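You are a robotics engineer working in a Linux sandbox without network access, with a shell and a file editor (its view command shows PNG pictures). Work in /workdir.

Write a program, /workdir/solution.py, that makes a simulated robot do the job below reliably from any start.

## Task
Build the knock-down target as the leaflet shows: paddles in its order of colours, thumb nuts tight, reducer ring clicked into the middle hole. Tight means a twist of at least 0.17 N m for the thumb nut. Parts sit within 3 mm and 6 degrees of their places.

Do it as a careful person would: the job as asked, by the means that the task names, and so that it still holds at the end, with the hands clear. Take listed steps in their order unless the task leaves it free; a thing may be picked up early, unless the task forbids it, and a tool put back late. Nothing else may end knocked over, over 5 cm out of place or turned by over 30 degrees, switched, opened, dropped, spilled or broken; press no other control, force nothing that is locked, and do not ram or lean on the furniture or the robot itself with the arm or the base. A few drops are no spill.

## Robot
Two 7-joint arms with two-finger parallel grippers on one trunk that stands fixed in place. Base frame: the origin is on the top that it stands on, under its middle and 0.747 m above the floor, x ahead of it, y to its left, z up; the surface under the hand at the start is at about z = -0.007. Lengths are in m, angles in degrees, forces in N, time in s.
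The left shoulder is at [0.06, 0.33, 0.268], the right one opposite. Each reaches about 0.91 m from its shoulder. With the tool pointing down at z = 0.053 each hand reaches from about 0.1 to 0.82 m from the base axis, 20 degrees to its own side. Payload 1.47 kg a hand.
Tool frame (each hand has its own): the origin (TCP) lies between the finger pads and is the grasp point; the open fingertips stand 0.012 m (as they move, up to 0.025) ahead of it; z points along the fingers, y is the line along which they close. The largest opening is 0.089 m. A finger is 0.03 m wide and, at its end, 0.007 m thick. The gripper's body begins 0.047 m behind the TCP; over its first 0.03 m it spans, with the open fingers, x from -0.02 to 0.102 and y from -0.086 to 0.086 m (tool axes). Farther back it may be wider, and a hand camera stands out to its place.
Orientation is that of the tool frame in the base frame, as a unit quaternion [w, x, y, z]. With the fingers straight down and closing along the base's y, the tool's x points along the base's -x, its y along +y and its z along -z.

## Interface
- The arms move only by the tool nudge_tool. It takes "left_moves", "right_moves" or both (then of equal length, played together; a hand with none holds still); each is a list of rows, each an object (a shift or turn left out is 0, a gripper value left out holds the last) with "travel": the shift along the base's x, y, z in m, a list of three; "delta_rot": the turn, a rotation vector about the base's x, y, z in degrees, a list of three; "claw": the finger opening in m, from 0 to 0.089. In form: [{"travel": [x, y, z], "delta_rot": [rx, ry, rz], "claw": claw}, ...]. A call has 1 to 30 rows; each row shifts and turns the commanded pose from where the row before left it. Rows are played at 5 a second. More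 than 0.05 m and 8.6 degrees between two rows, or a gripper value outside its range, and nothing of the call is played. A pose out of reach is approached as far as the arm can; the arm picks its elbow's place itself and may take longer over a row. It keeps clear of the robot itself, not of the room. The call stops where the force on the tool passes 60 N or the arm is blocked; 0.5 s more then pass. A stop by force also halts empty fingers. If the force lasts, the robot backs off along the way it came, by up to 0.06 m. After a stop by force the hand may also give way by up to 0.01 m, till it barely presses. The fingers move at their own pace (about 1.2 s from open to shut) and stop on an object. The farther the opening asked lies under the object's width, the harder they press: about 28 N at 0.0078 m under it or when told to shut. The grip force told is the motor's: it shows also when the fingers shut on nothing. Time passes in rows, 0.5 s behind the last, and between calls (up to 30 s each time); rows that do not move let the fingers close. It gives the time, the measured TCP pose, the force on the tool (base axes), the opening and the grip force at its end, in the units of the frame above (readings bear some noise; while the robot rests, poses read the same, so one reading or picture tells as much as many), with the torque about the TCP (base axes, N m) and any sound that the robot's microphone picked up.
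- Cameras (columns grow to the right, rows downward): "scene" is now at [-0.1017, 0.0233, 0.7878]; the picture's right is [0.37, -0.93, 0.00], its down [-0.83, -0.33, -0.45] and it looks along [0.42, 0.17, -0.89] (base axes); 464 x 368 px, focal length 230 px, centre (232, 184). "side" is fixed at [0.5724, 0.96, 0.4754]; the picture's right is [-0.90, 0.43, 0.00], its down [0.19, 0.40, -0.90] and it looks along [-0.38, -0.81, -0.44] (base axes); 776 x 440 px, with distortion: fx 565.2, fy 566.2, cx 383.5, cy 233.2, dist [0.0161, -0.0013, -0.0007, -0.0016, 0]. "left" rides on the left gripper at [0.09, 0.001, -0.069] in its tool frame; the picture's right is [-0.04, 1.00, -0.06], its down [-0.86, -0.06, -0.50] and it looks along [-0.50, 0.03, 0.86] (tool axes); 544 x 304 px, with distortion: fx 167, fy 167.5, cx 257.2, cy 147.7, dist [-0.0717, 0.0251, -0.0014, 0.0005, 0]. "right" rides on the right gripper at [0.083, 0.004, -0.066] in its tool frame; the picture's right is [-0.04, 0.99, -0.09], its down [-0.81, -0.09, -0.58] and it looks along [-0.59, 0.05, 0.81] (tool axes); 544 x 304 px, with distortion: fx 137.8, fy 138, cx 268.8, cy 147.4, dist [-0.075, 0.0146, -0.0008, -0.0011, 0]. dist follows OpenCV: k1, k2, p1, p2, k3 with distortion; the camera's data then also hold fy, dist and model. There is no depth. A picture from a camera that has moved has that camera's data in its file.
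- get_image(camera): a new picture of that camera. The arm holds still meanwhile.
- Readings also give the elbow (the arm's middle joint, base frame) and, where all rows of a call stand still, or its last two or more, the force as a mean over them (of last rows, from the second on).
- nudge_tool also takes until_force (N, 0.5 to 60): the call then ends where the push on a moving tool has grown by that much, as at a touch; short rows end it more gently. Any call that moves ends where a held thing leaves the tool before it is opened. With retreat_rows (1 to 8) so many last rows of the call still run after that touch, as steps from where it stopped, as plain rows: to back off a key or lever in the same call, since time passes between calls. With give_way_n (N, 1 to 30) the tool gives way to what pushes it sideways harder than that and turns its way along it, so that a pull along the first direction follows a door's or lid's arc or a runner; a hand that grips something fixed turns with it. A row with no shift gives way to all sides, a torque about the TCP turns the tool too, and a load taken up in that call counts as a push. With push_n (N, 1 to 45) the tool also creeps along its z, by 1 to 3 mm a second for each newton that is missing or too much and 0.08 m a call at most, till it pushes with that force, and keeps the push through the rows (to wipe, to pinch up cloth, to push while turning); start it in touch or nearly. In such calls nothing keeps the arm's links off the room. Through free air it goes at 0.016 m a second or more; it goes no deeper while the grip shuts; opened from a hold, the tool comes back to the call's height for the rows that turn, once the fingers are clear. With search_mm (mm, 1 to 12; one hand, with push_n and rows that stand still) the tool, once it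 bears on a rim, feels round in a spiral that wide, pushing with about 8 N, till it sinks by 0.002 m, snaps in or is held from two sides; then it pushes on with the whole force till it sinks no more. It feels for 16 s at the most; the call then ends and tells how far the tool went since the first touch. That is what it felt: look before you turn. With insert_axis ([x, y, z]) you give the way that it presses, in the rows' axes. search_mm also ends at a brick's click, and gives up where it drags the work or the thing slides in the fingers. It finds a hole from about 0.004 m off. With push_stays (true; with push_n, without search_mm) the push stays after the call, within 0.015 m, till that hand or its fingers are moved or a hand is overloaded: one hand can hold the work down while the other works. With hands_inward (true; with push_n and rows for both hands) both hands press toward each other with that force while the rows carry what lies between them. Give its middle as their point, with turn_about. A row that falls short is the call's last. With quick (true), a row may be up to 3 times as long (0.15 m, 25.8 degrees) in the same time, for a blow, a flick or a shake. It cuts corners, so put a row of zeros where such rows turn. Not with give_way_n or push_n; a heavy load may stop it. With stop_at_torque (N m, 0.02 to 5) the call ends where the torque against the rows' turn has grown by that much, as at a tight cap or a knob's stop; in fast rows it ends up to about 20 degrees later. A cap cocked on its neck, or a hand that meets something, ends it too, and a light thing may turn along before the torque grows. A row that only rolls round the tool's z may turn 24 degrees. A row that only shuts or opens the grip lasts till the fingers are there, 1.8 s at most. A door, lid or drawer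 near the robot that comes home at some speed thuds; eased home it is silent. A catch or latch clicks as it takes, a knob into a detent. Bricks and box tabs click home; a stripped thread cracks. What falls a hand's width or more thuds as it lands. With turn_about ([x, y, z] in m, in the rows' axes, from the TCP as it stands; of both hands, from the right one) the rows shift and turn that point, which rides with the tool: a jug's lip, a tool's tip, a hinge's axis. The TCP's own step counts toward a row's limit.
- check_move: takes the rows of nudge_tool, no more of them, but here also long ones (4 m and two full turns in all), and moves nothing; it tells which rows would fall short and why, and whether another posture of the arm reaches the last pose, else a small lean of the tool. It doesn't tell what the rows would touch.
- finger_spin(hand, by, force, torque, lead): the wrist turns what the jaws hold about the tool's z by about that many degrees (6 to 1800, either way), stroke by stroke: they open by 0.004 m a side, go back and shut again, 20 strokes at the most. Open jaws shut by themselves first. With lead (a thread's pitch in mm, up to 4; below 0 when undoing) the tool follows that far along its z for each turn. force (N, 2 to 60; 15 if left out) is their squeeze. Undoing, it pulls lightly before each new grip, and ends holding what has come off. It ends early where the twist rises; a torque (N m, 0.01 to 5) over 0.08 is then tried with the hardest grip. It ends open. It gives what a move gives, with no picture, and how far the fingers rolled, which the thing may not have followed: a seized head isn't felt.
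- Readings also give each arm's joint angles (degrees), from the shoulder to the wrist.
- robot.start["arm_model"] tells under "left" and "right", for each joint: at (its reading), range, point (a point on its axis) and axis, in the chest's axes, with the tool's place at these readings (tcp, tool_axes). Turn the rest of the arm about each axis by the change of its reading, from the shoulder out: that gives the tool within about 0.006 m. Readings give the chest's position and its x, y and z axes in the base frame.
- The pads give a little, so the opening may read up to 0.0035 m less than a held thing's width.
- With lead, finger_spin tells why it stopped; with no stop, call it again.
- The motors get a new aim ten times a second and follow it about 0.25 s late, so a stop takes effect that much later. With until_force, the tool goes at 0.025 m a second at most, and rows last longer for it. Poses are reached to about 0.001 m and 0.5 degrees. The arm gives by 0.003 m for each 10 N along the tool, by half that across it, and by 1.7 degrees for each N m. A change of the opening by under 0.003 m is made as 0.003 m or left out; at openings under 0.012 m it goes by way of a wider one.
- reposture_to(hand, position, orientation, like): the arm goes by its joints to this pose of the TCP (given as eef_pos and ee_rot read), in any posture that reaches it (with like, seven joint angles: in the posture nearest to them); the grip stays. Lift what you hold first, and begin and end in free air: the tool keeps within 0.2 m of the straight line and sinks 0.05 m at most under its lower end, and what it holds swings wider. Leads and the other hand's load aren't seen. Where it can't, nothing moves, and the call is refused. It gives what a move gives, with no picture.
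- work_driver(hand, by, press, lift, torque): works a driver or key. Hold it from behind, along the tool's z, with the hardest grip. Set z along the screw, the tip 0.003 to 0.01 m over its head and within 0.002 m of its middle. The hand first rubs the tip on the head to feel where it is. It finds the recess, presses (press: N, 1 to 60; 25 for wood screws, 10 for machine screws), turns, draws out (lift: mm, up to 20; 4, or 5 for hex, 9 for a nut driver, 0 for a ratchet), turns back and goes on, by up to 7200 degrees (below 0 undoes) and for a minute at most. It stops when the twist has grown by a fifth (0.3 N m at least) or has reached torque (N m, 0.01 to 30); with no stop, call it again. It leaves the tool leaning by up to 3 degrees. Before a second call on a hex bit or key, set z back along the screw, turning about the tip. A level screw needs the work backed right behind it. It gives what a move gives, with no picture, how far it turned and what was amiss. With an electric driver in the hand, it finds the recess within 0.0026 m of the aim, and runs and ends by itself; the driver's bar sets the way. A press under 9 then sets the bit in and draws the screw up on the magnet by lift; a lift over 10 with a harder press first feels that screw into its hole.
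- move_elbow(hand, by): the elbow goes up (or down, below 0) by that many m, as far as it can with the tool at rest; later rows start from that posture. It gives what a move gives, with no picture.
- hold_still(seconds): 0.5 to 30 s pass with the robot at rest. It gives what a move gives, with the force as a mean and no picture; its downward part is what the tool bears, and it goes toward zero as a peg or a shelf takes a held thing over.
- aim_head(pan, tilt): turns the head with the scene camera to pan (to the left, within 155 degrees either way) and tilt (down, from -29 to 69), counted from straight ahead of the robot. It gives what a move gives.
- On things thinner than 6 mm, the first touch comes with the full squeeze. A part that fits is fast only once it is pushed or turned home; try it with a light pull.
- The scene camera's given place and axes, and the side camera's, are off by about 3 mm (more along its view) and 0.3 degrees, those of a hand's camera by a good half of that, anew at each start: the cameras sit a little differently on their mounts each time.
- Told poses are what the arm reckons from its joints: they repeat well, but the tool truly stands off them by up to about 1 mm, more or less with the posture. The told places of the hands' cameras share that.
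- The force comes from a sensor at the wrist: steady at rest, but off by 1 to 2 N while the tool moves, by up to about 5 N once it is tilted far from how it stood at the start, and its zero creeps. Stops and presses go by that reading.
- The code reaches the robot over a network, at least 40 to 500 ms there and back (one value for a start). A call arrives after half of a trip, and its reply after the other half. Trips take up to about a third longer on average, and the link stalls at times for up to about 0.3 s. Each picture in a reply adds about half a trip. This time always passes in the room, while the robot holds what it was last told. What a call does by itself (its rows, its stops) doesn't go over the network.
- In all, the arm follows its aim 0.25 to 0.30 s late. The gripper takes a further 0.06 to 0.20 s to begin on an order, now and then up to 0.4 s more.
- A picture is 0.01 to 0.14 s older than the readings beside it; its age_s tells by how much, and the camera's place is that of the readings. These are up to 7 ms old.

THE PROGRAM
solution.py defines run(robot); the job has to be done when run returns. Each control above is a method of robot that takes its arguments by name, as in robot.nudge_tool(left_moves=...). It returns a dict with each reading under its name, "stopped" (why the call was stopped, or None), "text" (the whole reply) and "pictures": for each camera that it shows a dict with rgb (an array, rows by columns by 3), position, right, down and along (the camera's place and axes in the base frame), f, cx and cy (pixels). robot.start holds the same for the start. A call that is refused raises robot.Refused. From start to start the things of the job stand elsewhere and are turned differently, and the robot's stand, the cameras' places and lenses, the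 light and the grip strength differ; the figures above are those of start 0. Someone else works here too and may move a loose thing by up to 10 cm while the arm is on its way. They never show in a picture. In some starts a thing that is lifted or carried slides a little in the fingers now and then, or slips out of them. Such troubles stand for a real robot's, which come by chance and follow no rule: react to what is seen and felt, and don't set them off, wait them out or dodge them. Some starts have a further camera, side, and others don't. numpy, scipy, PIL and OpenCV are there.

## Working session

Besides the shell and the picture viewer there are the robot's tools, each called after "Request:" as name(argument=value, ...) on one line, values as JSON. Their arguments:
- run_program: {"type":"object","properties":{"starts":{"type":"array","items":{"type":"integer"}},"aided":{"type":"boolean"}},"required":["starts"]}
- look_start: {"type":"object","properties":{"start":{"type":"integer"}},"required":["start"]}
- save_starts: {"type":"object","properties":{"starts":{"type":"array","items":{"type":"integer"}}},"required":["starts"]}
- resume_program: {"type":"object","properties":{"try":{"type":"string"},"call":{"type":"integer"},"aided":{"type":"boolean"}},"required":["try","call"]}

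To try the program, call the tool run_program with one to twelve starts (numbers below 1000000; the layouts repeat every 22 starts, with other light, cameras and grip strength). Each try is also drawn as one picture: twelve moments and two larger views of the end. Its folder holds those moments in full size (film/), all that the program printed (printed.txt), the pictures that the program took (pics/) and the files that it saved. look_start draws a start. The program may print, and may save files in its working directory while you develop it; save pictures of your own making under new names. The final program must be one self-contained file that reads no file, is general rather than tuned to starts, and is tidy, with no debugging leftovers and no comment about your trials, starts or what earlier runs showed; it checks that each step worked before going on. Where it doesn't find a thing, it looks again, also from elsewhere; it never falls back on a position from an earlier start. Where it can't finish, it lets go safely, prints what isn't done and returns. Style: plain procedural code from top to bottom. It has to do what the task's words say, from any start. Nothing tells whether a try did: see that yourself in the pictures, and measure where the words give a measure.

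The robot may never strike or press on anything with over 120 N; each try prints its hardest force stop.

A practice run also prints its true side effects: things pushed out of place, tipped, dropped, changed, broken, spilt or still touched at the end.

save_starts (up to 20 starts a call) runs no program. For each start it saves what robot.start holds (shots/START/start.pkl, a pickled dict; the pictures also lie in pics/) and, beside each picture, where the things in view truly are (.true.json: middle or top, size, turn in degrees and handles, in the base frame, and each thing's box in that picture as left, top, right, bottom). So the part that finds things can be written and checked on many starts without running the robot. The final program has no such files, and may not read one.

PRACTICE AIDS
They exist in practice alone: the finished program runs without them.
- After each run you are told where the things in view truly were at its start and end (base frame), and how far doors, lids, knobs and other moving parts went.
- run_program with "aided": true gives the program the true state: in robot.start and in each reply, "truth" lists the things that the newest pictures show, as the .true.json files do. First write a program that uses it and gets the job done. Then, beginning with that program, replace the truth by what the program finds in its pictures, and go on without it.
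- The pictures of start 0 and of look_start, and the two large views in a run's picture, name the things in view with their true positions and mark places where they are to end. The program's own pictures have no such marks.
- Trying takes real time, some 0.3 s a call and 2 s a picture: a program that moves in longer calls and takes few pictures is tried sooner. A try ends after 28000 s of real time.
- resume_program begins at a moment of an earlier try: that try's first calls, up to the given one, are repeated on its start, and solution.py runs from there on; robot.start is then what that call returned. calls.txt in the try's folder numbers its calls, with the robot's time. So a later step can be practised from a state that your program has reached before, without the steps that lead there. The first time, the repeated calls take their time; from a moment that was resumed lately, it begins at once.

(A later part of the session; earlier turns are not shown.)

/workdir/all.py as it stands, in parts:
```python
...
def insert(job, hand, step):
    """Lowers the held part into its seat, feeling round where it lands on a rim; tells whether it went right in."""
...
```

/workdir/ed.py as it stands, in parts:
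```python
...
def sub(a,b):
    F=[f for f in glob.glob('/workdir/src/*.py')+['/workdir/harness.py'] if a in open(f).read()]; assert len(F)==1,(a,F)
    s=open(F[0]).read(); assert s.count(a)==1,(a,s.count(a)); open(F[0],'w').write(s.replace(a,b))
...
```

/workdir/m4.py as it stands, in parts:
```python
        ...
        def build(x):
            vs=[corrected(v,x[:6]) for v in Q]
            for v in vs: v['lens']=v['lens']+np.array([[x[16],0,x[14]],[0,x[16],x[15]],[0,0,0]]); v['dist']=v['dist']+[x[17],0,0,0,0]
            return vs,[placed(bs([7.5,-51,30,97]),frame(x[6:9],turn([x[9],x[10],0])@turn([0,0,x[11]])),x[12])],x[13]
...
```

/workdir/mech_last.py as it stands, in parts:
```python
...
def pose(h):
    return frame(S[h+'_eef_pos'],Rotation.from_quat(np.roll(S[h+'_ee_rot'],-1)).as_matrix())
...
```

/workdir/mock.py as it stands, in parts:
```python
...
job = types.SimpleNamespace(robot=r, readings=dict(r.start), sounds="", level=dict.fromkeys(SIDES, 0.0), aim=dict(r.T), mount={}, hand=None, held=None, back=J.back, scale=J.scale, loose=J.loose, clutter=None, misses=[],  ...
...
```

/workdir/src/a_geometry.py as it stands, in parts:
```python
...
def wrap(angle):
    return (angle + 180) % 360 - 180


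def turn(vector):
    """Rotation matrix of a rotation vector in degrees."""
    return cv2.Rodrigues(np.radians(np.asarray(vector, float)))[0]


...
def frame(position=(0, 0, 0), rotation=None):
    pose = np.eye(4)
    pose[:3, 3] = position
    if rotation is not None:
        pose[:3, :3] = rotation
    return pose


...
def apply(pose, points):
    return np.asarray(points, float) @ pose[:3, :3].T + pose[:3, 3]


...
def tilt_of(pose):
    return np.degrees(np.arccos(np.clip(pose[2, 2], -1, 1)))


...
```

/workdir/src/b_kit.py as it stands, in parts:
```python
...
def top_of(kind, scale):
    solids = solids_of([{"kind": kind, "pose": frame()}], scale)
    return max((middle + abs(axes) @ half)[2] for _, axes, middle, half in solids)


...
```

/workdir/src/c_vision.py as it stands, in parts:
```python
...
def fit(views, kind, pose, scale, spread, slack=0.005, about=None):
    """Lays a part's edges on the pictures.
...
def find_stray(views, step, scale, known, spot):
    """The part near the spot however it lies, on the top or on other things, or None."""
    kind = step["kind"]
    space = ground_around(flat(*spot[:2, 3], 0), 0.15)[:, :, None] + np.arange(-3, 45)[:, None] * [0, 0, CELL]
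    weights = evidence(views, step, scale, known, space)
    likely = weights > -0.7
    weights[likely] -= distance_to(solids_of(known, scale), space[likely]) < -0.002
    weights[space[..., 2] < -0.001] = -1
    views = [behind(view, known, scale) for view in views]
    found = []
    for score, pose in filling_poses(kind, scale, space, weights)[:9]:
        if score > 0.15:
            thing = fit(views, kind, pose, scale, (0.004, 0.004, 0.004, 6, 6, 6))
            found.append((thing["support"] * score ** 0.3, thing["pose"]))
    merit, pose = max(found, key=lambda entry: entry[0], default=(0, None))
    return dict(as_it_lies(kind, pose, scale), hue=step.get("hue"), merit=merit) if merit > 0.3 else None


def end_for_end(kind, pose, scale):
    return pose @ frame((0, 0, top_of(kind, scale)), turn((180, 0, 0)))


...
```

```bash
cd /workdir && cat src/f_plan.py src/g_job.py
```

```text
# ---------------------------------------------------------------- planning grips and ways

SPARE = 0.01
CARRY_HEIGHT = 0.085
UPRIGHT, LEANING, STEEP = (0,), (0, 15, 30, 45, -20), (62, 70)


def points_on(boxes, step):
    clouds = []
    for _, axes, middle, half in boxes:
        cloud = np.stack(np.meshgrid(*[np.linspace(-1, 1, int(2 * size / step) + 2) for size in half]), -1)
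        clouds.append(cloud[abs(cloud).max(-1) == 1] * half @ axes.T + middle)
    return np.concatenate(clouds)


def width_of(job, kind):
    return KIT[kind]["grip"][2] * job.scale / 1000


def grip_on(job, kind, yaw, lean):
    """The tool's pose in the frame of a part that it grips."""
    x, tips = np.array(KIT[kind]["grip"][:2]) * job.scale / 1000
    height = max(tips, 0.002 + 0.015 * abs(np.sin(np.radians(lean)))) + 0.005
    depth = 0 if lean in STEEP else 0.005
    return tool_at((x, 0, height), yaw, lean) @ frame((0, 0, depth - fingertip(width_of(job, kind))))


def on_map(values, points):
    cells = (points[..., :2] - TOP[0, 0, :2]) / CELL
    return ndimage.map_coordinates(values, np.moveaxis(cells, -1, 0), order=0, mode="nearest")


def others_than(job, thing):
    return assembly(job) + [other for other in job.loose if other is not thing]


def awkwardness(job, hand, pose, opening, things):
    """How much is against having the open hand at this pose; infinite where it would touch something."""
    fingers, body = apply(pose, points_on(finger_solids(opening), 0.008)), apply(pose, points_on(HAND, 0.014))
    roll = abs(wrist_roll(hand, pose))
    if fingers[:, 2].min() < -0.0005 or body[:, 2].min() < 0.012 or roll > 160:
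        return np.inf
    solids = solids_of([thing for thing in things if apart(thing["pose"], pose) < 0.3], job.scale)
    room = min(distance_to(solids, fingers[fingers[:, 2] < 0.085]).min(initial=1),
               distance_to(solids, body[body[:, 2] < 0.095]).min(initial=1) - 0.006, body[:, 2].min() - 0.011)
    if room < 0.001:
        return np.inf
    overhang = np.max(0.03 - on_map(job.clutter, body) - 0.3 * body[:, 2])
    return max(0.008 - room, 0) / 0.003 + max(overhang, 0) / 0.02 + (roll / 160) ** 4


def way_through(*ends):
    """The tool's poses down to each end and up again, with some room to correct."""
    shifts = [(0, 0, 0.09), (0.004, 0.004, 0), (-0.004, 0.004, 0), (0, -0.005, 0), (0, 0, 0.09)]
    return [shifted(end, shift) for end in ends for shift in shifts]


def best_grip(job, hand, thing, place, leans):
    """The best way for the hand to bring the part to the place, as (grip, turn of the part there), or None."""
    kind, others = thing["kind"], others_than(job, thing)
    yaws, period, opening = KIT[kind]["grip"][3], KIT[kind]["period"] or 15, width_of(job, kind) + SPARE
    poses, costs = {}, {}
    for yaw, lean in itertools.product(yaws, leans):
        for end, part in (("grasp", thing["pose"]), ("release", place)):
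            pose = poses[end, yaw, lean] = part @ grip_on(job, kind, yaw, lean)
            costs[end, yaw, lean] = awkwardness(job, hand, pose, opening, others) + abs(lean) / 12
        costs["release", yaw, lean] -= 5 * pose[:2, 0] @ (job.back - place)[:2, 3]

    def cost(pair):
        return sum(costs[end] for end in pair) + np.ptp([wrist_roll(hand, poses[end]) for end in pair]) / 240

    @functools.lru_cache(None)
    def reached(*ends):
        return in_reach(job, hand, way_through(*[poses[end] for end in ends]))

    pairs = [(("grasp", first, lean), ("release", second, lean))
             for first, second, lean in itertools.product(yaws, yaws, leans) if (second - first) % period == 0]
    for grasp, release in sorted((pair for pair in pairs if cost(pair) < np.inf), key=cost):
        if reached(grasp) and reached(release) and reached(grasp, release):
            return grip_on(job, kind, *grasp[1:]), flat(0, 0, 0, release[1] - grasp[1])
    return None


def strain(hand, *poses):
    """How far the poses lie outside the arm's comfortable range; infinite if out of its reach."""
    distances = [from_shoulder(hand, pose)[0] for pose in poses]
    if max(distances) > 0.82:
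        return np.inf
    return 80 * max(0.25 - min(distances), 0) + 20 * max(max(distances) - 0.63, 0)


def plan(job, things, place, lean_groups):
    """Readies a hand that can bring one of the parts to the place; gives (hand, part, grip, turn) or None."""
    def effort(hand, thing):
        return (strain(hand, thing["pose"], place) + (hand != job.hand) + 2 * apart(thing["pose"], place)
                + 5 * doubts(job, thing))

    hands = sorted(SIDES, key=lambda hand: min(effort(hand, thing) for thing in things))
    for leans, hand in itertools.product(lean_groups, hands):
        choice = sorted((thing for thing in things if effort(hand, thing) < np.inf), key=functools.partial(effort, hand))
        if choice:
            ready(job, hand)
        for thing in choice:
            grip = best_grip(job, hand, thing, place, leans)
            if grip:
                return hand, thing, *grip
    return None


def free_places(job, thing):
    """A few poses on bare top where the part has room and the hands reach it well, the best first."""
    room = np.minimum(job.clutter, distance_to(solids_of(others_than(job, thing), job.scale), TOP))
    cloud = points_on(solids_of([dict(thing, pose=frame())], job.scale), 0.02)
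    turns = (0, 90, -90) if KIT[thing["kind"]]["period"] else (0,)
    rated = []
    for spot, yaw in itertools.product(TOP[::10, ::10].reshape(-1, 3), turns):
        pose = flat(*spot, yaw_of(thing["pose"]) + yaw)
        clear, strains = on_map(room, apply(pose, cloud)).min(), [strain(hand, pose) for hand in SIDES]
        if clear > 0.008 and min(strains) < 1:
            rated.append((min(sum(strains), 2) + 3 * apart(pose, thing["pose"]) - 60 * min(clear, 0.06), pose))
    places = []
    for _, pose in sorted(rated, key=lambda entry: entry[0]):
        if len(places) < 3 and all(apart(pose, other) > 0.06 for other in places):
            places.append(pose)
    return places


def way_round(job, hand, goal):
    """Corners of a way to the goal that takes a small held part around the assembly rather than across it."""
    extent = abs(points_on(solids_of([dict(job.held, pose=frame())], job.scale), 1)[:, :2]).max()
    half = np.array([0.065, 0.12]) * job.scale + extent + 0.015
    start, (x, y), (goal_x, goal_y, z) = job.aim[hand], half + 0.005, apply(inverse(job.back), goal[:3, 3])
    corners = apply(job.back, [(x, y, z), (x, -y, z), (-x, -y, z), (-x, y, z)])
    gates = apply(job.back, [(x, goal_y, z), (-x, goal_y, z), (goal_x, y, z), (goal_x, -y, z)])

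    def cost(via):
        points = points_along([start[:3, 3], *via, goal[:3, 3]], 0.005)
        across = (abs(apply(inverse(job.back), points)[:, :2]) < half).all(1)
        return len(via) + np.sum(1 + 4 * across + 40 * (on_map(job.clutter, points) < 0.035))

    ways = [(*first, gate) for count in range(3) for first in itertools.permutations(corners, count) for gate in gates]
    for via in sorted([()] + ways, key=cost)[:6] if extent < 0.06 else ():
        if in_reach(job, hand, between(hand, start, goal, 0.06, 45, via)):
            return via
    return ()


# ---------------------------------------------------------------- handling parts

def pick(job, hand, thing, grip):
    """Takes the part and lifts it."""
    kind, width = thing["kind"], width_of(job, thing["kind"])
    set_grip(job, hand, 0.07)
    move(job, hand, raised(thing["pose"] @ grip, 0.15))
    move(job, hand, raised(thing["pose"] @ grip, CARRY_HEIGHT))
    if not thing.get("astray"):
        thing["pose"] = find_again(job, look(job, hand), thing)
    grasp = thing["pose"] @ grip
    set_grip(job, hand, width + SPARE)
    if not feel(job, hand, raised(grasp, 0.02), 6, 0.005):
        feel(job, hand, grasp, 6, 0.003)
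    if np.linalg.norm((tool(job, hand) - grasp)[:3, 3]) < 0.003:
        set_grip(job, hand, width - 0.009)
    if abs(gap(job, hand) - width) > 0.003:
        job.misses.append(thing["pose"])
        raise Trouble(f"the fingers did not get hold of the {kind}")
    in_hand = squeezed(inverse(tool(job, hand)) @ thing["pose"], inverse(grip))
    job.held = dict(thing, width=gap(job, hand), in_hand=in_hand)
    job.loose = [other for other in job.loose if other is not thing]
    move(job, hand, raised(job.aim[hand], CARRY_HEIGHT), 0.02)


def squeezed(in_hand, planned):
    """Closing fingers centre a part between them and square it to the pads; its place along them stays."""
    tipped = turn_vector(in_hand[:3, :3] @ planned[:3, :3].T) * (0, 1, 0)
    return frame(in_hand[:3, 3] * (1, 0, 1) + planned[:3, 3] * (0, 1, 0), turn(tipped) @ planned[:3, :3])


def tool_for(job, pose):
    """Where the tool has to be for the held part to have this pose."""
    return pose @ inverse(job.held["in_hand"])


def carry(job, hand, place):
    goal = tool_for(job, raised(place, CARRY_HEIGHT - place[2, 3]))
    move(job, hand, goal, 0.022, way_round(job, hand, goal))


def let_go(job, hand):
    width, job.held, job.lost = job.held["width"], None, tool(job, hand)
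    set_grip(job, hand, width + 0.8 * SPARE)
    move(job, hand, raised(job.aim[hand], 0.09), 0.02)


def set_down(job, hand):
    """Puts the held part on the top, at the place that is kept free for it."""
    thing = job.held
    rise(job, hand, tool_for(job, thing["pose"])[2, 3] + CARRY_HEIGHT)
    carry(job, hand, thing["pose"])
    if not feel(job, hand, raised(tool_for(job, thing["pose"]), 0.012), 6, 0.005):
        feel(job, hand, raised(tool_for(job, thing["pose"]), -0.008), 5, 0.0015)
    let_go(job, hand)
    job.loose.append(thing)


def lay_out(job, thing):
    """Brings a part that lies badly to a free place on the top, and stands it upright there."""
    toppled = tilt_of(thing["pose"]) > 50
    for place, _ in itertools.product(free_places(job, thing), range(1 + toppled)):
        chosen = plan(job, [thing], place, [STEEP if toppled else LEANING])
        if chosen:
            hand, _, grip, turned = chosen
            pick(job, hand, thing, grip)
            job.held.update(pose=place @ turned, astray=False)
            set_down(job, hand)
            return
        if toppled:
            thing["pose"] = end_for_end(thing["kind"], thing["pose"], job.scale)
    job.misses.append(thing["pose"])
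    raise Trouble(f"no hand can take the {thing['kind']} as it lies")


def insert(job, hand, step):
    """Lowers the held part into its seat, feeling round where it lands on a rim; tells whether it went right in."""
    entry, rest, most = np.array(step["heights"]) * job.scale / 1000
    view = behind(look(job, hand), [dict(job.held, pose=tool(job, hand) @ job.held["in_hand"])], job.scale)
    support, back = measure_again(job, view, job.back, (0.001, 0.001, 0, 0, 0, 0.2))
    if support > 0.55:
        job.back = back
    goal = tool_for(job, job.back @ step["seat"])
    if feel(job, hand, raised(goal, entry + 0.009), 6, 0.005):
        raise Trouble(f"something is in the way above the {step['kind']}'s place")
    settle(job, hand, raised(goal, entry + 0.004))
    feel(job, hand, raised(goal, rest - 0.006), 6, 0.0012)
    for search in ({}, {"search_mm": 4}):
        if (tool(job, hand) - goal)[2, 3] > rest + 0.0015:
            push(job, hand, 8, **search)
    height = (tool(job, hand) - goal)[2, 3]
    if height > most or apart(tool(job, hand), goal) > 0.012:
        job.misses.append(job.held["pose"])
        raise Trouble(f"the {step['kind']} does not go into its place")
    return height < rest + 0.0015


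def bring(job, step):
    """Takes the step's part from the top to its seat; tells whether it plainly sits there."""
    kind = step["kind"]
    for thing in [thing for thing in job.loose if thing.get("astray")]:
        lay_out(job, thing)
    if not alike(job.loose, step):
        raise Trouble(f"no loose {kind} is to be seen")
    seat = frame(np.array(step["place"]) * job.scale / 1000)
    lean_groups = [LEANING] if kind == "spacer" else [UPRIGHT, LEANING]
    chosen = plan(job, alike(job.loose, step), job.back @ seat, lean_groups)
    if not chosen:
        lay_out(job, min(alike(job.loose, step), key=lambda thing: doubts(job, thing)))
        chosen = plan(job, alike(job.loose, step)[-1:], job.back @ seat, lean_groups)
    if not chosen:
        raise Trouble(f"no hand can bring the {kind} to its place")
    hand, thing, grip, turned = chosen
    before = job.back
    if not track_back(job, look(job, hand)) or apart(job.back, before) > 0.01:
        raise Trouble("the back is no longer where it was")
    pick(job, hand, thing, grip)
    step["seat"] = seat @ turned
    carry(job, hand, job.back @ step["seat"])
    went_in = insert(job, hand, step)
    let_go(job, hand)
    return went_in and seen_seated(job, hand, step, 0.6, 0.0025)


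# ---------------------------------------------------------------- checking and fastening

PITCH = 0.001
TWISTS = (0.27, 0.24, 0.21, 0.19)


def resting_pose(job, step):
    """Where the step's part lies before it is fastened."""
    loose = step["kind"] in ("nut", "ring")
    return raised(job.back @ step["seat"], loose * step["heights"][1] * job.scale / 1000)


def seen_seated(job, hand, step, support, tolerance):
    """Tells whether the hand's camera shows the step's part in its seat."""
    view = look(job, hand)
    track_back(job, view, [step])
    seat = resting_pose(job, step)
    seen = fit([behind(view, assembly(job), job.scale)], step["kind"], seat, job.scale, (0.003, 0.003, 0, 0, 0, 2))
    miss = inverse(seat) @ seen["pose"]
    return seen["support"] > support and np.linalg.norm(miss[:3, 3]) < tolerance and abs(yaw_of(miss)) < 4


def hover(job, step):
    """Brings an open hand upright above the step's seat; gives that hand and its grip."""
    seat = resting_pose(job, step)
    chosen = plan(job, [dict(step, pose=seat)], seat, [UPRIGHT])
    if not chosen:
        raise Trouble(f"no hand gets above the {step['kind']}")
    hand, _, grip, _ = chosen
    set_grip(job, hand, 0.07)
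    track_back(job, look(job, hand), [step])
    move(job, hand, raised(resting_pose(job, step) @ grip, 0.09))
    return hand, grip


def felt_height(job, hand, step, grip):
    """Sets the fingertips on the part; tells how far it stands above its seat."""
    kind, seat = step["kind"], job.back @ step["seat"]
    top = apply(seat, (grip[0, 3], 0, top_of(kind, job.scale)))
    return touch(job, hand, top, yaw_of(seat @ grip), min(width_of(job, kind) - 0.005, 0.016))


def inspect(job, step):
    """Tells by sight and by touch whether the step's part is in its seat."""
    hand, grip = hover(job, step)
    if not seen_seated(job, hand, step, 0.25, 0.005):
        return False
    return -0.003 < felt_height(job, hand, step, grip) < (resting_pose(job, step) - step["seat"])[2, 3] + 0.002


def click_in(job, step):
    """Presses the ring down, harder and harder, until it has snapped in."""
    ready(job, min(SIDES, key=lambda hand: from_shoulder(hand, job.back)[0]))
    hand, grip = hover(job, step)
    for force in (15, 28, 40, 45):
        if felt_height(job, hand, step, grip) < 0.002 and "snap" in job.sounds:
            return
        push(job, hand, force)
    if "snap" not in job.sounds:
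        felt_height(job, hand, step, grip)
        feel(job, hand, raised(job.aim[hand], -0.029), 52, 0.001)
    if "snap" not in job.sounds:
        raise Trouble("the ring does not click in")


def tighten(job, hand, goal):
    """Grips the nut hard and turns it step by step up to the goal; gives the most twist felt twice in a row."""
    idle, last, most = job.readings[hand + "_ft_torque"][2], 0.0, 0.0
    set_grip(job, hand, 0)
    for _ in range(17):
        roll_tool(job, hand, -3)
        twist = job.readings[hand + "_ft_torque"][2] - idle
        most, last = max(most, min(twist, last)), twist
        if most >= goal:
            break
    return most


def screw_down(job, step):
    """Turns the nut down its stud, stroke by stroke, until it is tight."""
    hand, grip = hover(job, step)
    width, lowest = width_of(job, "nut"), job.back @ step["seat"] @ grip
    heading, roll = from_shoulder(hand, lowest)[1], wrist_roll(hand, lowest)

    def at(roll, turned):
        return tool_at(lowest[:3, 3] + (0, 0, max(0.005 - PITCH * turned / 360, 0)), heading + roll)

    set_grip(job, hand, width + SPARE)
    if feel(job, hand, at(roll, 0), 6, 0.004):
        raise Trouble("the fingers do not get down beside the nut")
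    low, high = (next((end for end in np.arange(side * 135, roll, -side * 15)
                       if in_reach(job, hand, [at(end + side * 10, 0)])), roll) for side in (-1, 1))
    elbow = job.readings[hand + "_elbow"][2]
    turned, snug, goals = 0, False, list(TWISTS)
    while turned < 3200 and goals and high - low > 50:
        roll_tool(job, hand, high - wrist_roll(hand, job.aim[hand]))
        if job.readings[hand + "_elbow"][2] < elbow - 0.015:
            command(job, "move_elbow", hand=hand, by=0.1)
        settle(job, hand, at(high, turned))
        felt = 0
        if snug:
            felt = tighten(job, hand, goals[0])
            snug = felt > 0.13
        else:
            set_grip(job, hand, width - 0.005)
            snug = roll_tool(job, hand, low - high, PITCH, stop_at_torque=0.08)
        if gap(job, hand) < width - 0.0035:
            raise Trouble("the nut is not between the fingers")
        turned += high - wrist_roll(hand, tool(job, hand))
        set_grip(job, hand, width + SPARE)
        if felt > 0.13 and felt >= goals.pop(0):
            move(job, hand, raised(job.aim[hand], 0.05), 0.02)
            if abs(felt_height(job, hand, step, grip)) < 0.0025:
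                return
            raise Trouble("the nut is stuck above the plate")
    raise Trouble("the nut does not get tight")


# ---------------------------------------------------------------- the job

ATTEMPTS = 8


def leaflet_steps():
    """Each part's place on the back, and how far above it the part enters, comes to rest, and may be let go (mm)."""
    steps = [("strip", (28, 0, 8), (3, 0, 5))] + [("paddle", (-0.3, y, 20), (10.5, 0, 6.5)) for y in LANES]
    steps += [("bar", (-40, 0, 30.5), (9.5, 0, 6.5))] + [("spacer", (x, y, 8), (50, 20, 30)) for x, y in STUDS]
    steps += [("plate", (0, 0, 44), (14, 0, 8))] + [("nut", (x, y, 47), (11, 5, 9)) for x, y in STUDS]
    steps += [("ring", (28, 0, 40.5), (6.5, 1.2, 5))]
    return [dict(zip(("kind", "place", "heights"), step)) for step in steps]


def take_stock(job):
    """Finds the parts, reads the leaflet, and notes the colours of each step's part."""
    views = survey(job)
    for step, hue in zip([step for step in job.steps if step["kind"] == "paddle"], read_leaflet(job, views)):
        step["hue"] = hue
    for step in job.steps:
        if not alike(job.loose, step):
            raise Trouble(f"no {step['kind']} is to be seen")
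        step["colours"] = colours_of(views, alike(job.loose, step), job.scale)


def do_step(job, step):
    """Does one step of the leaflet, or what an earlier attempt has left of it."""
    if not ("seat" in step and inspect(job, step)):
        if job.attempt:
            look_again(job, step)
        if not (bring(job, step) or inspect(job, step)):
            raise Trouble(f"the {step['kind']} does not sit in its place")
    if step["kind"] == "nut":
        screw_down(job, step)
    if step["kind"] == "ring":
        click_in(job, step)


def back_off(job):
    """Sets a held part down and lifts the hand away."""
    if job.held:
        set_down(job, job.hand)
    elif job.hand:
        set_grip(job, job.hand, gap(job, job.hand) + 0.006)
        rise(job, job.hand, 0.17)


def persist(job, action, *arguments):
    """Does the action; after a failure backs off and tries again."""
    for job.attempt in range(ATTEMPTS):
        try:
            if job.attempt:
                back_off(job)
            return action(job, *arguments)
        except Trouble as trouble:
            if job.attempt == ATTEMPTS - 1:
                raise
            print(f"Trying again: {trouble}.")


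def run(robot):
    job = types.SimpleNamespace(robot=robot, readings=dict(robot.start), sounds="", level=dict.fromkeys(SIDES, 0.0),
                                aim={}, mount={}, hand=None, held=None, back=None, scale=1.0, loose=[], clutter=None,
                                misses=[], lost=None, attempt=0, steps=leaflet_steps(), done=[])
    try:
        for hand in SIDES:
            job.aim[hand] = tool(job, hand)
            move(job, hand, shifted(job.aim[hand], (-0.05, 0, 0.36 - job.aim[hand][2, 3])))
        for hand in SIDES:
            park(job, hand)
        calibrate(job)
        persist(job, take_stock)
        while job.steps:
            job.sounds, job.lost = "", None
            persist(job, do_step, job.steps[0])
            job.done.append(job.steps.pop(0))
        print("The target is built.")
    except Trouble as trouble:
        print(f"Giving up: {trouble}. Not done: {', '.join(step['kind'] for step in job.steps)}.")
    with contextlib.suppress(Trouble):
        back_off(job)
        if job.hand:
            park(job, job.hand)
```

```bash
cd /workdir && cat harness.py build.sh dev.py t6.py mock.py ed.py lg.sh crop.py
```

```text
# ================= development harness
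import pickle as _pk, time as _time, traceback as _tb
np.set_printoptions(suppress=True, precision=1, linewidth=200)
_LOG = []; _VIEWS = []; _J = {}; _SUM = []
def _log(*a): _LOG.append('%4d %6.1f ' % (_J.get('n', 0), _J.get('t', 0)) + '  ' * _J.get('d', 0) + ' '.join(str(x) for x in a))
def _p(T): return '%s y%.1f t%.1f' % (T[:3, 3] * 1e3, yaw_of(T), np.degrees(np.arccos(min(1, abs(T[2, 2])))))
def _d(A, B): return '%s r%s' % ((A - B)[:3, 3] * 1e3, turn_vector(A[:3, :3] @ B[:3, :3].T))
class _Proxy:
    def __init__(s, r): s.r = r; s.start = r.start; s.Refused = r.Refused
    def __getattr__(s, name):
        def f(**k):
            drop = _J.pop('drop', None) if name == 'nudge_tool' else None
            if drop is not None:
                key = 'left_moves' if 'left_moves' in k else 'right_moves'; i = int(drop * len(k[key]))
                k[key][i]['claw'] = _J['job'].held['width'] + 0.012; k[key] = k[key][:i + 4]; _log('DROP', _J['job'].held['kind'], drop)
            r = getattr(s.r, name)(**k)
            if drop is not None: r = dict(r, stopped='injected', text=r['text'] + ' left the tool')
            _J['n'] = _J.get('n', 0) + 1; _J['t'] = r.get('clock', _J.get('t', 0))
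            if r.get('truth'): _J['truth'] = r['truth']
            if name == 'check_move': _J['checks'] = _J.get('checks', 0) + 1
            if name in ('nudge_tool', 'reposture_to', 'finger_spin', 'move_elbow'):
                h = k.get('hand') or ('left' if 'left_moves' in k else 'right')
                T = frame(r[h + '_eef_pos'], Rotation.from_quat(np.roll(r[h + '_ee_rot'], -1)).as_matrix())
                if 'job' in _J: T = raised(T, -_J['job'].level[h])
                ex = [l[:300].replace('the force on the tool changed by as much as was asked','TOUCH').split('; the commanded pose')[0] for l in r['text'].split('\n') if not l.startswith(('left_', 'right_', 'chest', 'head', 'clock', 'left joints', 'right joints', 'truth'))]
                _log('.', name[:5], h[0], len(k.get(h + '_moves', [])), {a: b for a, b in k.items() if a in ('until_force', 'push_n', 'stop_at_torque', 'search_mm')} or '', _p(T), 'F', r[h + '_ft_force'], 'M', r[h + '_ft_torque'], 'g', r[h + '_finger_gap'], r[h + '_grip_force'], _elbow(r, h), _truth(_J['job'].held['kind'], T) if 'job' in _J and _J['job'].held else '', *ex)
            return r
        return f
def _elbow(r, h):
    a = np.array(r[h + '_eef_pos'][:2]) - [0.06, 0.33 * SIDES[h]]; e = np.array(r[h + '_elbow']) - [0.06, 0.33 * SIDES[h], 0]
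    return 'E%.0f/%.0f' % (100 * (a[0] * e[1] - a[1] * e[0]) / np.linalg.norm(a), 100 * e[2])
def _truth(kind, pose):
    L = [t for t in _J.get('truth', []) if kind in t['name'].split()]
    if not L: return ''
    t = min(L, key=lambda t: np.linalg.norm(np.array(t['centre'][:2]) - pose[:2, 3]))
    return 'TRUE %s y%s t%s z%s' % (np.array(t['centre'][:2]) * 1e3, t.get('yaw'), t.get('tilt'), t.get('foot_top_z'))
def _trace(name, show=None):
    if name not in globals(): return
    f = globals()[name]
    def g(*a, **k):
        if a and isinstance(a[0], types.SimpleNamespace): _J['job'] = a[0]
        if show is None: _log('>', name, *[x if isinstance(x, (str, float)) else x.get('kind', '') + ' ' + str(x.get('place', '')) for x in a[1:] if isinstance(x, (str, dict, float))])
        _J['d'] = _J.get('d', 0) + 1
        try: r = f(*a, **k)
        except Trouble as e:
            if not hasattr(e, 'seen'): e.seen = 1; _log('!!!', name, e)
            raise
        finally: _J['d'] -= 1
        if show: _log('=', name, show(r, *a, **k))
        return r
    globals()[name] = g
def _keep(v, job, hand):
    _VIEWS.append({k: x for k, x in v.items() if k not in ('maps', 'clear', 'rgb')} | {'png': cv2.imencode('.png', v['rgb'].astype(np.uint8))[1], 'hand': hand, 'tool': tool(job, hand), 'n': _J['n'], 'truth': _J.get('truth'),
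        'job': _pk.dumps({k: x for k, x in vars(job).items() if k not in ('robot', 'readings', 'clutter')} | {k: [{a: b for a, b in s.items() if a != 'colours'} for s in getattr(job, k)] for k in ('steps', 'done')})})
    return '#%d' % (len(_VIEWS) - 1)
_trace('look', _keep)
_trace('fit', lambda r, v, kind, pose, *a, **k: '%s sup %.2f d %s at %s %s' % (kind, r['support'], _d(r['pose'], pose), _p(r['pose']), _truth(kind, r['pose'])))
_trace('find_parts', lambda r, v, kind, *a, **k: '%s %s' % (kind, ['%.2f %s' % (t['merit'], t.get('hue', '')) for t in r]))
_trace('measure_back', lambda r, job, hand: 'f %d level %.1f scale %.4f sup %.2f %s' % (r[0][0]['lens'][0,0], job.level[hand] * 1e3, r[1]['scale'], r[1]['support'], [t['size'][0]/.24 for t in _J.get('truth',[]) if 'back' in t['name']]))
_trace('calibrate', lambda r, job: [(m[:3]*1e3, m[3:]) for m in job.mount.values()])
_trace('plan', lambda r, job, things, place, *a, **k: '%s checks %s' % (r and '%s grasp %s release %s' % (r[0], _p(r[1]['pose'] @ r[2]), _p(place @ r[3] @ r[2])), _J.pop('checks', 0)))
_trace('touch', lambda r, *a: '%.1f' % (r * 1e3))
_trace('find_stray', lambda r, v, step, *a: r and '%s merit %.2f %s %s' % (_p(r['pose']), r['merit'], r.get('astray'), _truth(r['kind'], r['pose'])))
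_trace('stray_spots', lambda r, *a: [(p[:2, 3] * 1e3).round() for p in r[:6]])
_trace('tighten', lambda r, job, hand, goal: '%.2f of %.2f' % (r, goal))
_trace('seen_seated', lambda r, *a: r)
_trace('inspect', lambda r, *a: r)
_trace('way_round', lambda r, job, hand, goal: [(v[:2] * 1e3).round() for v in r])
_trace('insert', lambda r, job, hand, step: '%s %s' % (r, _d(tool(job, hand), tool_for(job, job.back @ step['seat']))))
_trace('read_leaflet', lambda r, *a: r)
for _n in 'do_step survey pick carry insert let_go screw_down click_in hover back_off park ready set_down lay_out look_again look_around'.split(): _trace(_n)
import random as _rnd
_DROPS = {}
_carry = carry
def carry(job, hand, place):
    step = job.steps[0]
    if not step.get('tried') and 'seat' in step:
        step['tried'] = 1
        if _rnd.random() < _DROPS.get(step['kind'], 0): _J['drop'] = _rnd.random()
    return _carry(job, hand, place)
_run = run
def run(robot):
    t0 = _time.time()
    try: _run(_Proxy(robot))
    except Exception: _log(_tb.format_exc()); raise
    finally:
        open('log.txt', 'w').write('\n'.join(_LOG)); _pk.dump(_VIEWS, open('views.pkl', 'wb'))
        print('calls', _J.get('n'), 'clock', _J.get('t'), 'real', round(_time.time() - t0), 'cpu', round(_time.process_time()))
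cd /workdir; cat src/*.py harness.py > solution.py; python -c "import solution"
import glob,pickle,time
from tools import save,grid as mosaic,truth
exec(compile(''.join(open(f).read() for f in sorted(glob.glob('/workdir/src/*.py'))),'all.py','exec'))
open('/workdir/all.py','w').write(''.join(open(f).read() for f in sorted(glob.glob('/workdir/src/*.py'))))
np.set_printoptions(suppress=True,precision=2,linewidth=170)
import m1
RUNS=m1.RUNS; tb=m1.tb
CAL=pickle.load(open('/workdir/cal.pkl','rb'))
def views(r,tags=None):
    return [prepared(corrected(v,CAL[r,v['cam']][:6]) if v['cam']!='scene' else v,v['blockers']) for v in m1.loadv(r) if tags is None or v['tag'] in tags]
def overlay(v,things,scale,k=3):
    im=cv2.resize((255*(v['rgb']/255)**0.75).astype(np.uint8),None,fx=k,fy=k,interpolation=cv2.INTER_CUBIC)
    for t in things:
        for p in project(v,edge_rows(t['kind'],t['pose'],scale,v)[:,0]): cv2.circle(im,tuple(np.round((p+.5)*k-.5).astype(int).tolist()),1,(255,0,255),-1)
    return im
import functools as _ft
@_ft.lru_cache(4)
def rawviews(run): return pickle.load(open(glob.glob('/workdir/runs/%s*/views.pkl'%run if '_' not in run else '/workdir/runs/%s/views.pkl'%run)[0],'rb'))
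def lv(run,k):
    v=dict(rawviews(run)[k]); v['rgb']=cv2.imdecode(v['png'],1).astype(np.float32); v['job']=types.SimpleNamespace(**pickle.loads(v['job']))
    return prepared(v,v['blockers'])
def edgeplot(v,things,scale,k=2):
    im=cv2.resize((255*(v['rgb']/255)**0.8).astype(np.uint8),None,fx=k,fy=k,interpolation=cv2.INTER_CUBIC)
    for t in things:
        rows=edge_rows(t['kind'],t['pose'],scale,v)
        if len(rows)<2: continue
        f,a,d=nearest_edges(v,rows,2); p=project(v,rows[:,0])
        al=max(.8,.0008*v['lens'][0,0]/np.linalg.norm(t['pose'][:3,3]-v['eye']))
        for q,m,dd in zip(p,np.linalg.norm(p-f,axis=1),d): cv2.circle(im,tuple(np.round((q+.5)*k-.5).astype(int).tolist()),1,(255,0,0) if dd<=.15 else (255,0,255) if m>al else (0,255,0),-1)
    return im
from crop import *
import sys,re
def stock(run):
    R=rawviews(run); k=next(i for i in range(len(R)) if pickle.loads(R[i]['job'])['loose']); J=lv(run,k)['job']; V=[lv(run,i) for i in range(k-5,k)]
    return lambda kind,hue: dict(kind=kind,hue=hue,colours=colours_of(V,alike(J.loose,dict(kind=kind,hue=hue)),J.scale))
def hunts(run):
    cur=None
    for l in open('runs/%s/log.txt'%run):
        if '> look_around' in l: cur=[]
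        elif cur is not None:
            m=re.search(r'look #(\d+)',l)
            if m: cur.append(int(m[1]))
            elif cur and ' . ' not in l: yield cur; cur=None
if __name__=='__main__':
  for run in ['020_start3','020_start7','020_start4','020_start11']:
    S=stock(run)
    for ks in hunts(run):
        V=[lv(run,k) for k in ks]; J=V[0]['job']; spot=J.last_seen; A=assembly(J)
        print(run,ks,V[0]['hand'])
        if V[0]['hand']!='right': continue
        for t in sorted(A[1:]+J.loose,key=lambda t:apart(t['pose'],spot))[:4]:
            t0=time.time(); r=find_stray(V,S(t['kind'],t.get('hue')),J.scale,[o for o in A+J.loose if o is not t],spot)
            print('  ',t['kind'],t.get('hue'),(t['pose'][:3,3]*1e3).round(),r and ((r['pose']-t['pose'])[:3,3]*1e3,round(tilt_of(r['pose']),1),round(r['merit'],2)),'%.1fs'%(time.time()-t0))
import dev,sys,time,types,numpy as np,pickle
from dev import *
v=lv('019_start7',17); J=v['job']; v2=lv('019_start7',20); J=v2['job']
class R:
    class Refused(Exception): pass
    def __init__(s):
        s.T={h:tool_at((.3,.2,.3),0) for h in SIDES}; s.g={h:.08 for h in SIDES}; s.start=s.r(); s.n=0; s.tq=0
    tq=0
    def r(s,**k):
        d={'stopped':None,'text':'every row is in reach\nheard: snap'}
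        for h in SIDES: d.update({h+'_eef_pos':s.T[h][:3,3],h+'_ee_rot':np.roll(Rotation.from_matrix(s.T[h][:3,:3]).as_quat(),1),h+'_finger_gap':s.g[h],h+'_ft_torque':[0,0,s.tq],h+'_elbow':[0,0,.5]})
        return d|k
    def nudge_tool(s,**k):
        h='left' if 'left_moves' in k else 'right'; assert 1<=len(k[h+'_moves'])<=30
        for row in k[h+'_moves']:
            assert np.linalg.norm(row.get('travel',0))<=.05 and np.linalg.norm(row.get('delta_rot',0))<=24
            s.T[h]=frame(s.T[h][:3,3]+row.get('travel',0),turn(row.get('delta_rot',(0,0,0)))@s.T[h][:3,:3])
            if 'claw' in row: s.g[h]=max(row['claw'],width_of(job,job.steps[0]['kind'])); s.tq=.3*(row['claw']==0)
        return s.r(stopped='x' if 'stop_at_torque' in k and np.random.rand()<.2 else None)
    def check_move(s,**k): assert len(list(k.values())[0])<=30; return s.r()
    def hold_still(s,**k): return s.r()
    def reposture_to(s,hand,position,orientation,like): s.T[hand]=frame(position,Rotation.from_quat(np.roll(orientation,-1)).as_matrix()); return s.r()
r=R()
job = types.SimpleNamespace(robot=r, readings=dict(r.start), sounds="", level=dict.fromkeys(SIDES, 0.0), aim=dict(r.T), mount={}, hand=None, held=None, back=J.back, scale=J.scale, loose=J.loose, clutter=None, misses=[], last_seen=None, attempt=0, steps=leaflet_steps(), done=[])
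job.clutter=clutter_distances([lv('019_start7',k) for k in range(12,17)],TOP,assembly(job)+job.loose,job.scale)
for s,h in zip(job.steps[1:6],'yellow orange red orange yellow'.split()): s['hue']=h
dev.look=lambda *a:v; dev.track_back=lambda *a:True; dev.find_again=lambda j,v,t:t['pose']; dev.seen_seated=lambda j,h,s,a,b:a<.5; dev.measure_again=lambda j,*a:(1,j.back)
t0=dev.touch; dev.touch=lambda *a:t0(*a)*0
w=dev.way_round
def wr(j,h,g):
    t=time.time(); x=w(j,h,g); print('  way',h,(j.aim[h][:2,3]*1e3).round(),[(p[:2]*1e3).round() for p in x],(g[:2,3]*1e3).round(),'%.1f'%(time.time()-t)); return x
dev.way_round=wr
print(job.back[:2,3])
while job.steps:
    if len(job.done)==9: sp=[t for t in job.loose if t['kind']=='spacer'][0]; sp['pose']=flat(.2,-.05,.008,30)@frame((0,0,0),turn((0,90,0))); sp['astray']=True
    t=time.time(); persist(job,do_step,job.steps[0]); job.done.append(job.steps.pop(0)); print(job.done[-1]['kind'],'%.1f'%(time.time()-t))
look_around(job,job.back)
import re,glob
def sub(a,b):
    F=[f for f in glob.glob('/workdir/src/*.py')+['/workdir/harness.py'] if a in open(f).read()]; assert len(F)==1,(a,F)
    s=open(F[0]).read(); assert s.count(a)==1,(a,s.count(a)); open(F[0],'w').write(s.replace(a,b))
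def subfn(name,b):
    for f in glob.glob('/workdir/src/*.py'):
        s=open(f).read(); m=re.search(r'^def %s\(.*?(?=^\n\n\S|\Z)'%name,s,re.S|re.M)
        if m:
            open(f,'w').write(s[:m.start()]+b.strip('\n')+'\n'+s[m.end():] if b else s[:m.start()-2]+s[m.end():]); return
    assert 0,name
# lg.sh RUNDIR from to [all]: log lines by call number
f=$(ls -d runs/$1*|head -1)/log.txt
awk -v a=$2 -v b=$3 '$1>=a && $1<=b' $f | if [ "$4" ]; then cat; else grep -v '^ *[0-9]* *[0-9.]* *\. '; fi | sed -E 's/ +/ /g; s/\[ /[/g; s/ \]/]/g; s/^ //; s/^([0-9]+) [0-9.]+/\1/; s/ t0\.0//; s/until_force/uf/; s/nudge //; s/[{}'"'"']//g' | sed -E 's/ ?stops so far.*//; s/stop_at_torque: /ST/; s/stopped in row /@/; s/\((left|right) hand\): //' | cut -c1-${W:-200}
from dev import *
def crop(v,p,half=0.045,size=300):
    c=project(v,np.array([p]))[0]; r=half*v['lens'][0,0]/np.linalg.norm(np.array(p)-v['eye']); k=size/(2*r)
    M=np.array([[k,0,size/2-k*c[0]],[0,k,size/2-k*c[1]]])
    return cv2.warpAffine((255*(v['rgb']/255)**0.8).astype(np.uint8),M,(size,size),flags=cv2.INTER_CUBIC),M
```

```bash
cd /workdir && cat > /tmp/e.py <<'EOF'
import sys; sys.path.insert(0,'/workdir')
from ed import *
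sub('''        if score > 0.15:
            thing = fit(views, kind, pose, scale, (0.004, 0.004, 0.004, 6, 6, 6))
            found.append((thing["support"] * score ** 0.3, thing["pose"]))
''','''        for guess, tilt, chance in ((levelled(kind, pose, scale), 0, 1), (pose, 6, 0.85)) if score > 0.15 else ():
            thing = fit(views, kind, guess, scale, (0.004, 0.004, 0.004, tilt, tilt, 6))
            found.append((chance * thing["support"] * score ** 0.3, thing["pose"]))
''')
sub('''def end_for_end(kind, pose, scale):''','''def levelled(kind, pose, scale):
    """The part tipped about its middle until it stands or lies level."""
    middle, axis = np.array([0, 0, top_of(kind, scale) / 2]), np.cross(pose[:3, 2], (0, 0, 1))
    tip = turn(axis / (np.linalg.norm(axis) + 1e-9) * wrap(4 * tilt_of(pose)) / 4)
    return frame(apply(pose, middle), tip @ pose[:3, :3]) @ frame(-middle)


def end_for_end(kind, pose, scale):''')
sub('''_DROPS = {}
''','''import os as _os
_DROPS = {}
_MODES = []
if _MODES:
    _DROPS, _ONLY, _SCREW = _rnd.choice(_MODES)
    _do_step = do_step
    def do_step(job, step):
        if step['kind'] in _ONLY: return _do_step(job, step)
        step['skip'] = 1
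    _assembly = assembly
    def assembly(job, added=()):
        job.done[:] = [s for s in job.done if 'skip' not in s or _J.setdefault('skipped', []).append(s)]
        return _assembly(job, added)
    _survey = survey
    def survey(job):
        n = len(job.steps); assembly(job); job.steps += _J.get('skipped', [])
        try: return _survey(job)
        finally: del job.steps[n:]
    if not _SCREW: screw_down = lambda *a: None
''')
sub('''        print('calls', _J.get('n')''','''        print(_os.getcwd(), _DROPS, 'calls', _J.get('n')''')
EOF
python /tmp/e.py; sed -i 's/last_seen=None/lost=None/' mock.py; sed -i '$d' mock.py; python t6.py; python mock.py | tail -30
```

```text
020_start3 [36, 37, 38, 39] left
020_start3 [51, 52, 53, 54] right
   paddle orange [ 130. -123.    0.] (array([-0.54, -2.17,  0.  ]), np.float64(0.0), np.float64(0.7)) 1.8s
   paddle yellow [ 184. -199.    0.] (array([ 1.2 , -1.66,  0.  ]), np.float64(0.0), np.float64(0.83)) 1.8s
   ring None [231. -74.   0.] (array([ 1.7 , -1.04,  0.  ]), np.float64(0.0), np.float64(0.88)) 1.0s
   spacer None [195. -20.   0.] (array([ 1.11, -1.26,  0.  ]), np.float64(0.0), np.float64(0.77)) 1.7s
020_start3 [90, 91, 92, 93] right
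   spacer None [196. -20.   0.] (array([0.2 , 0.32, 0.  ]), np.float64(0.0), np.float64(0.83)) 1.6s
   ring None [231. -74.   0.] (array([ 1.62, -1.43,  0.  ]), np.float64(0.0), np.float64(0.87)) 1.0s
   paddle yellow [254.  33.  20.] (array([ 10.11,   4.2 , -17.84]), np.float64(44.1), np.float64(0.47)) 1.9s
   paddle orange [257.  72.  20.] None 1.7s
020_start7 [76, 77, 78, 79] left
020_start4 [82, 83, 84, 85] left
020_start11 [28, 29, 30, 31] left
paddle 0.0
  way left [313.  81.] [] [305. 229.] 0.0
paddle 0.0
  way left [ 272. -118.] [array([328.,  58.])] [310. 192.] 0.0
paddle 0.0
  way left [280. -61.] [array([328.,  58.])] [315. 155.] 0.0
paddle 0.0
  way left [495. -32.] [] [276. 224.] 0.0
bar 0.0
  way left [223.  76.] [array([207., 355.]), array([342., 373.])] [348. 335.] 0.0
spacer 0.8
  way right [190. 296.] [array([212., 317.])] [250. 322.] 0.0
spacer 0.8
  way right [231. -32.] [] [178. -66.] 0.0
  way right [165. 248.] [array([240., 118.])] [278. 124.] 0.0
spacer 1.4
  way right [200. -60.] [array([380.,  99.])] [375. 137.] 0.0
spacer 0.6
  way left [264. 462.] [] [305. 229.] 0.0
plate 0.0
  way left [414. 339.] [] [348. 335.] 0.0
nut 0.4
  way right [435. 189.] [array([383., 383.]), array([245., 364.])] [250. 322.] 0.0
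nut 0.4
  way right [425. 133.] [array([422., 101.]), array([283.,  82.])] [278. 124.] 0.0
nut 0.4
  way left [426. 296.] [array([416., 143.])] [375. 137.] 0.0
nut 0.4
  way left [ 410. -112.] [array([427.,  97.]), array([407., 243.])] [338. 233.] 0.0
ring 0.3
```

```bash
cd /workdir && cat > mode.sh <<'EOF'
# mode.sh A|B|C|N : choose harness test mode and build
case $1 in
A) m="[({'spacer':1}, {'spacer'}, 0)]";;
B) m="[({'strip':.7,'paddle':.8,'bar':1}, {'strip','paddle','bar'}, 0)]";;
C) m="[({'plate':.5,'nut':.8,'ring':1}, {'spacer','plate','nut','ring'}, 0)]";;
N) m="[]";;
*) m="$1";;
esac
sed -i "s/^_MODES = .*/_MODES = $m/" /workdir/harness.py; sh /workdir/build.sh
EOF
sh mode.sh A; grep -n "^_MODES" solution.py
```

```text
1604:_MODES = [({'spacer':1}, {'spacer'}, 0)]
```

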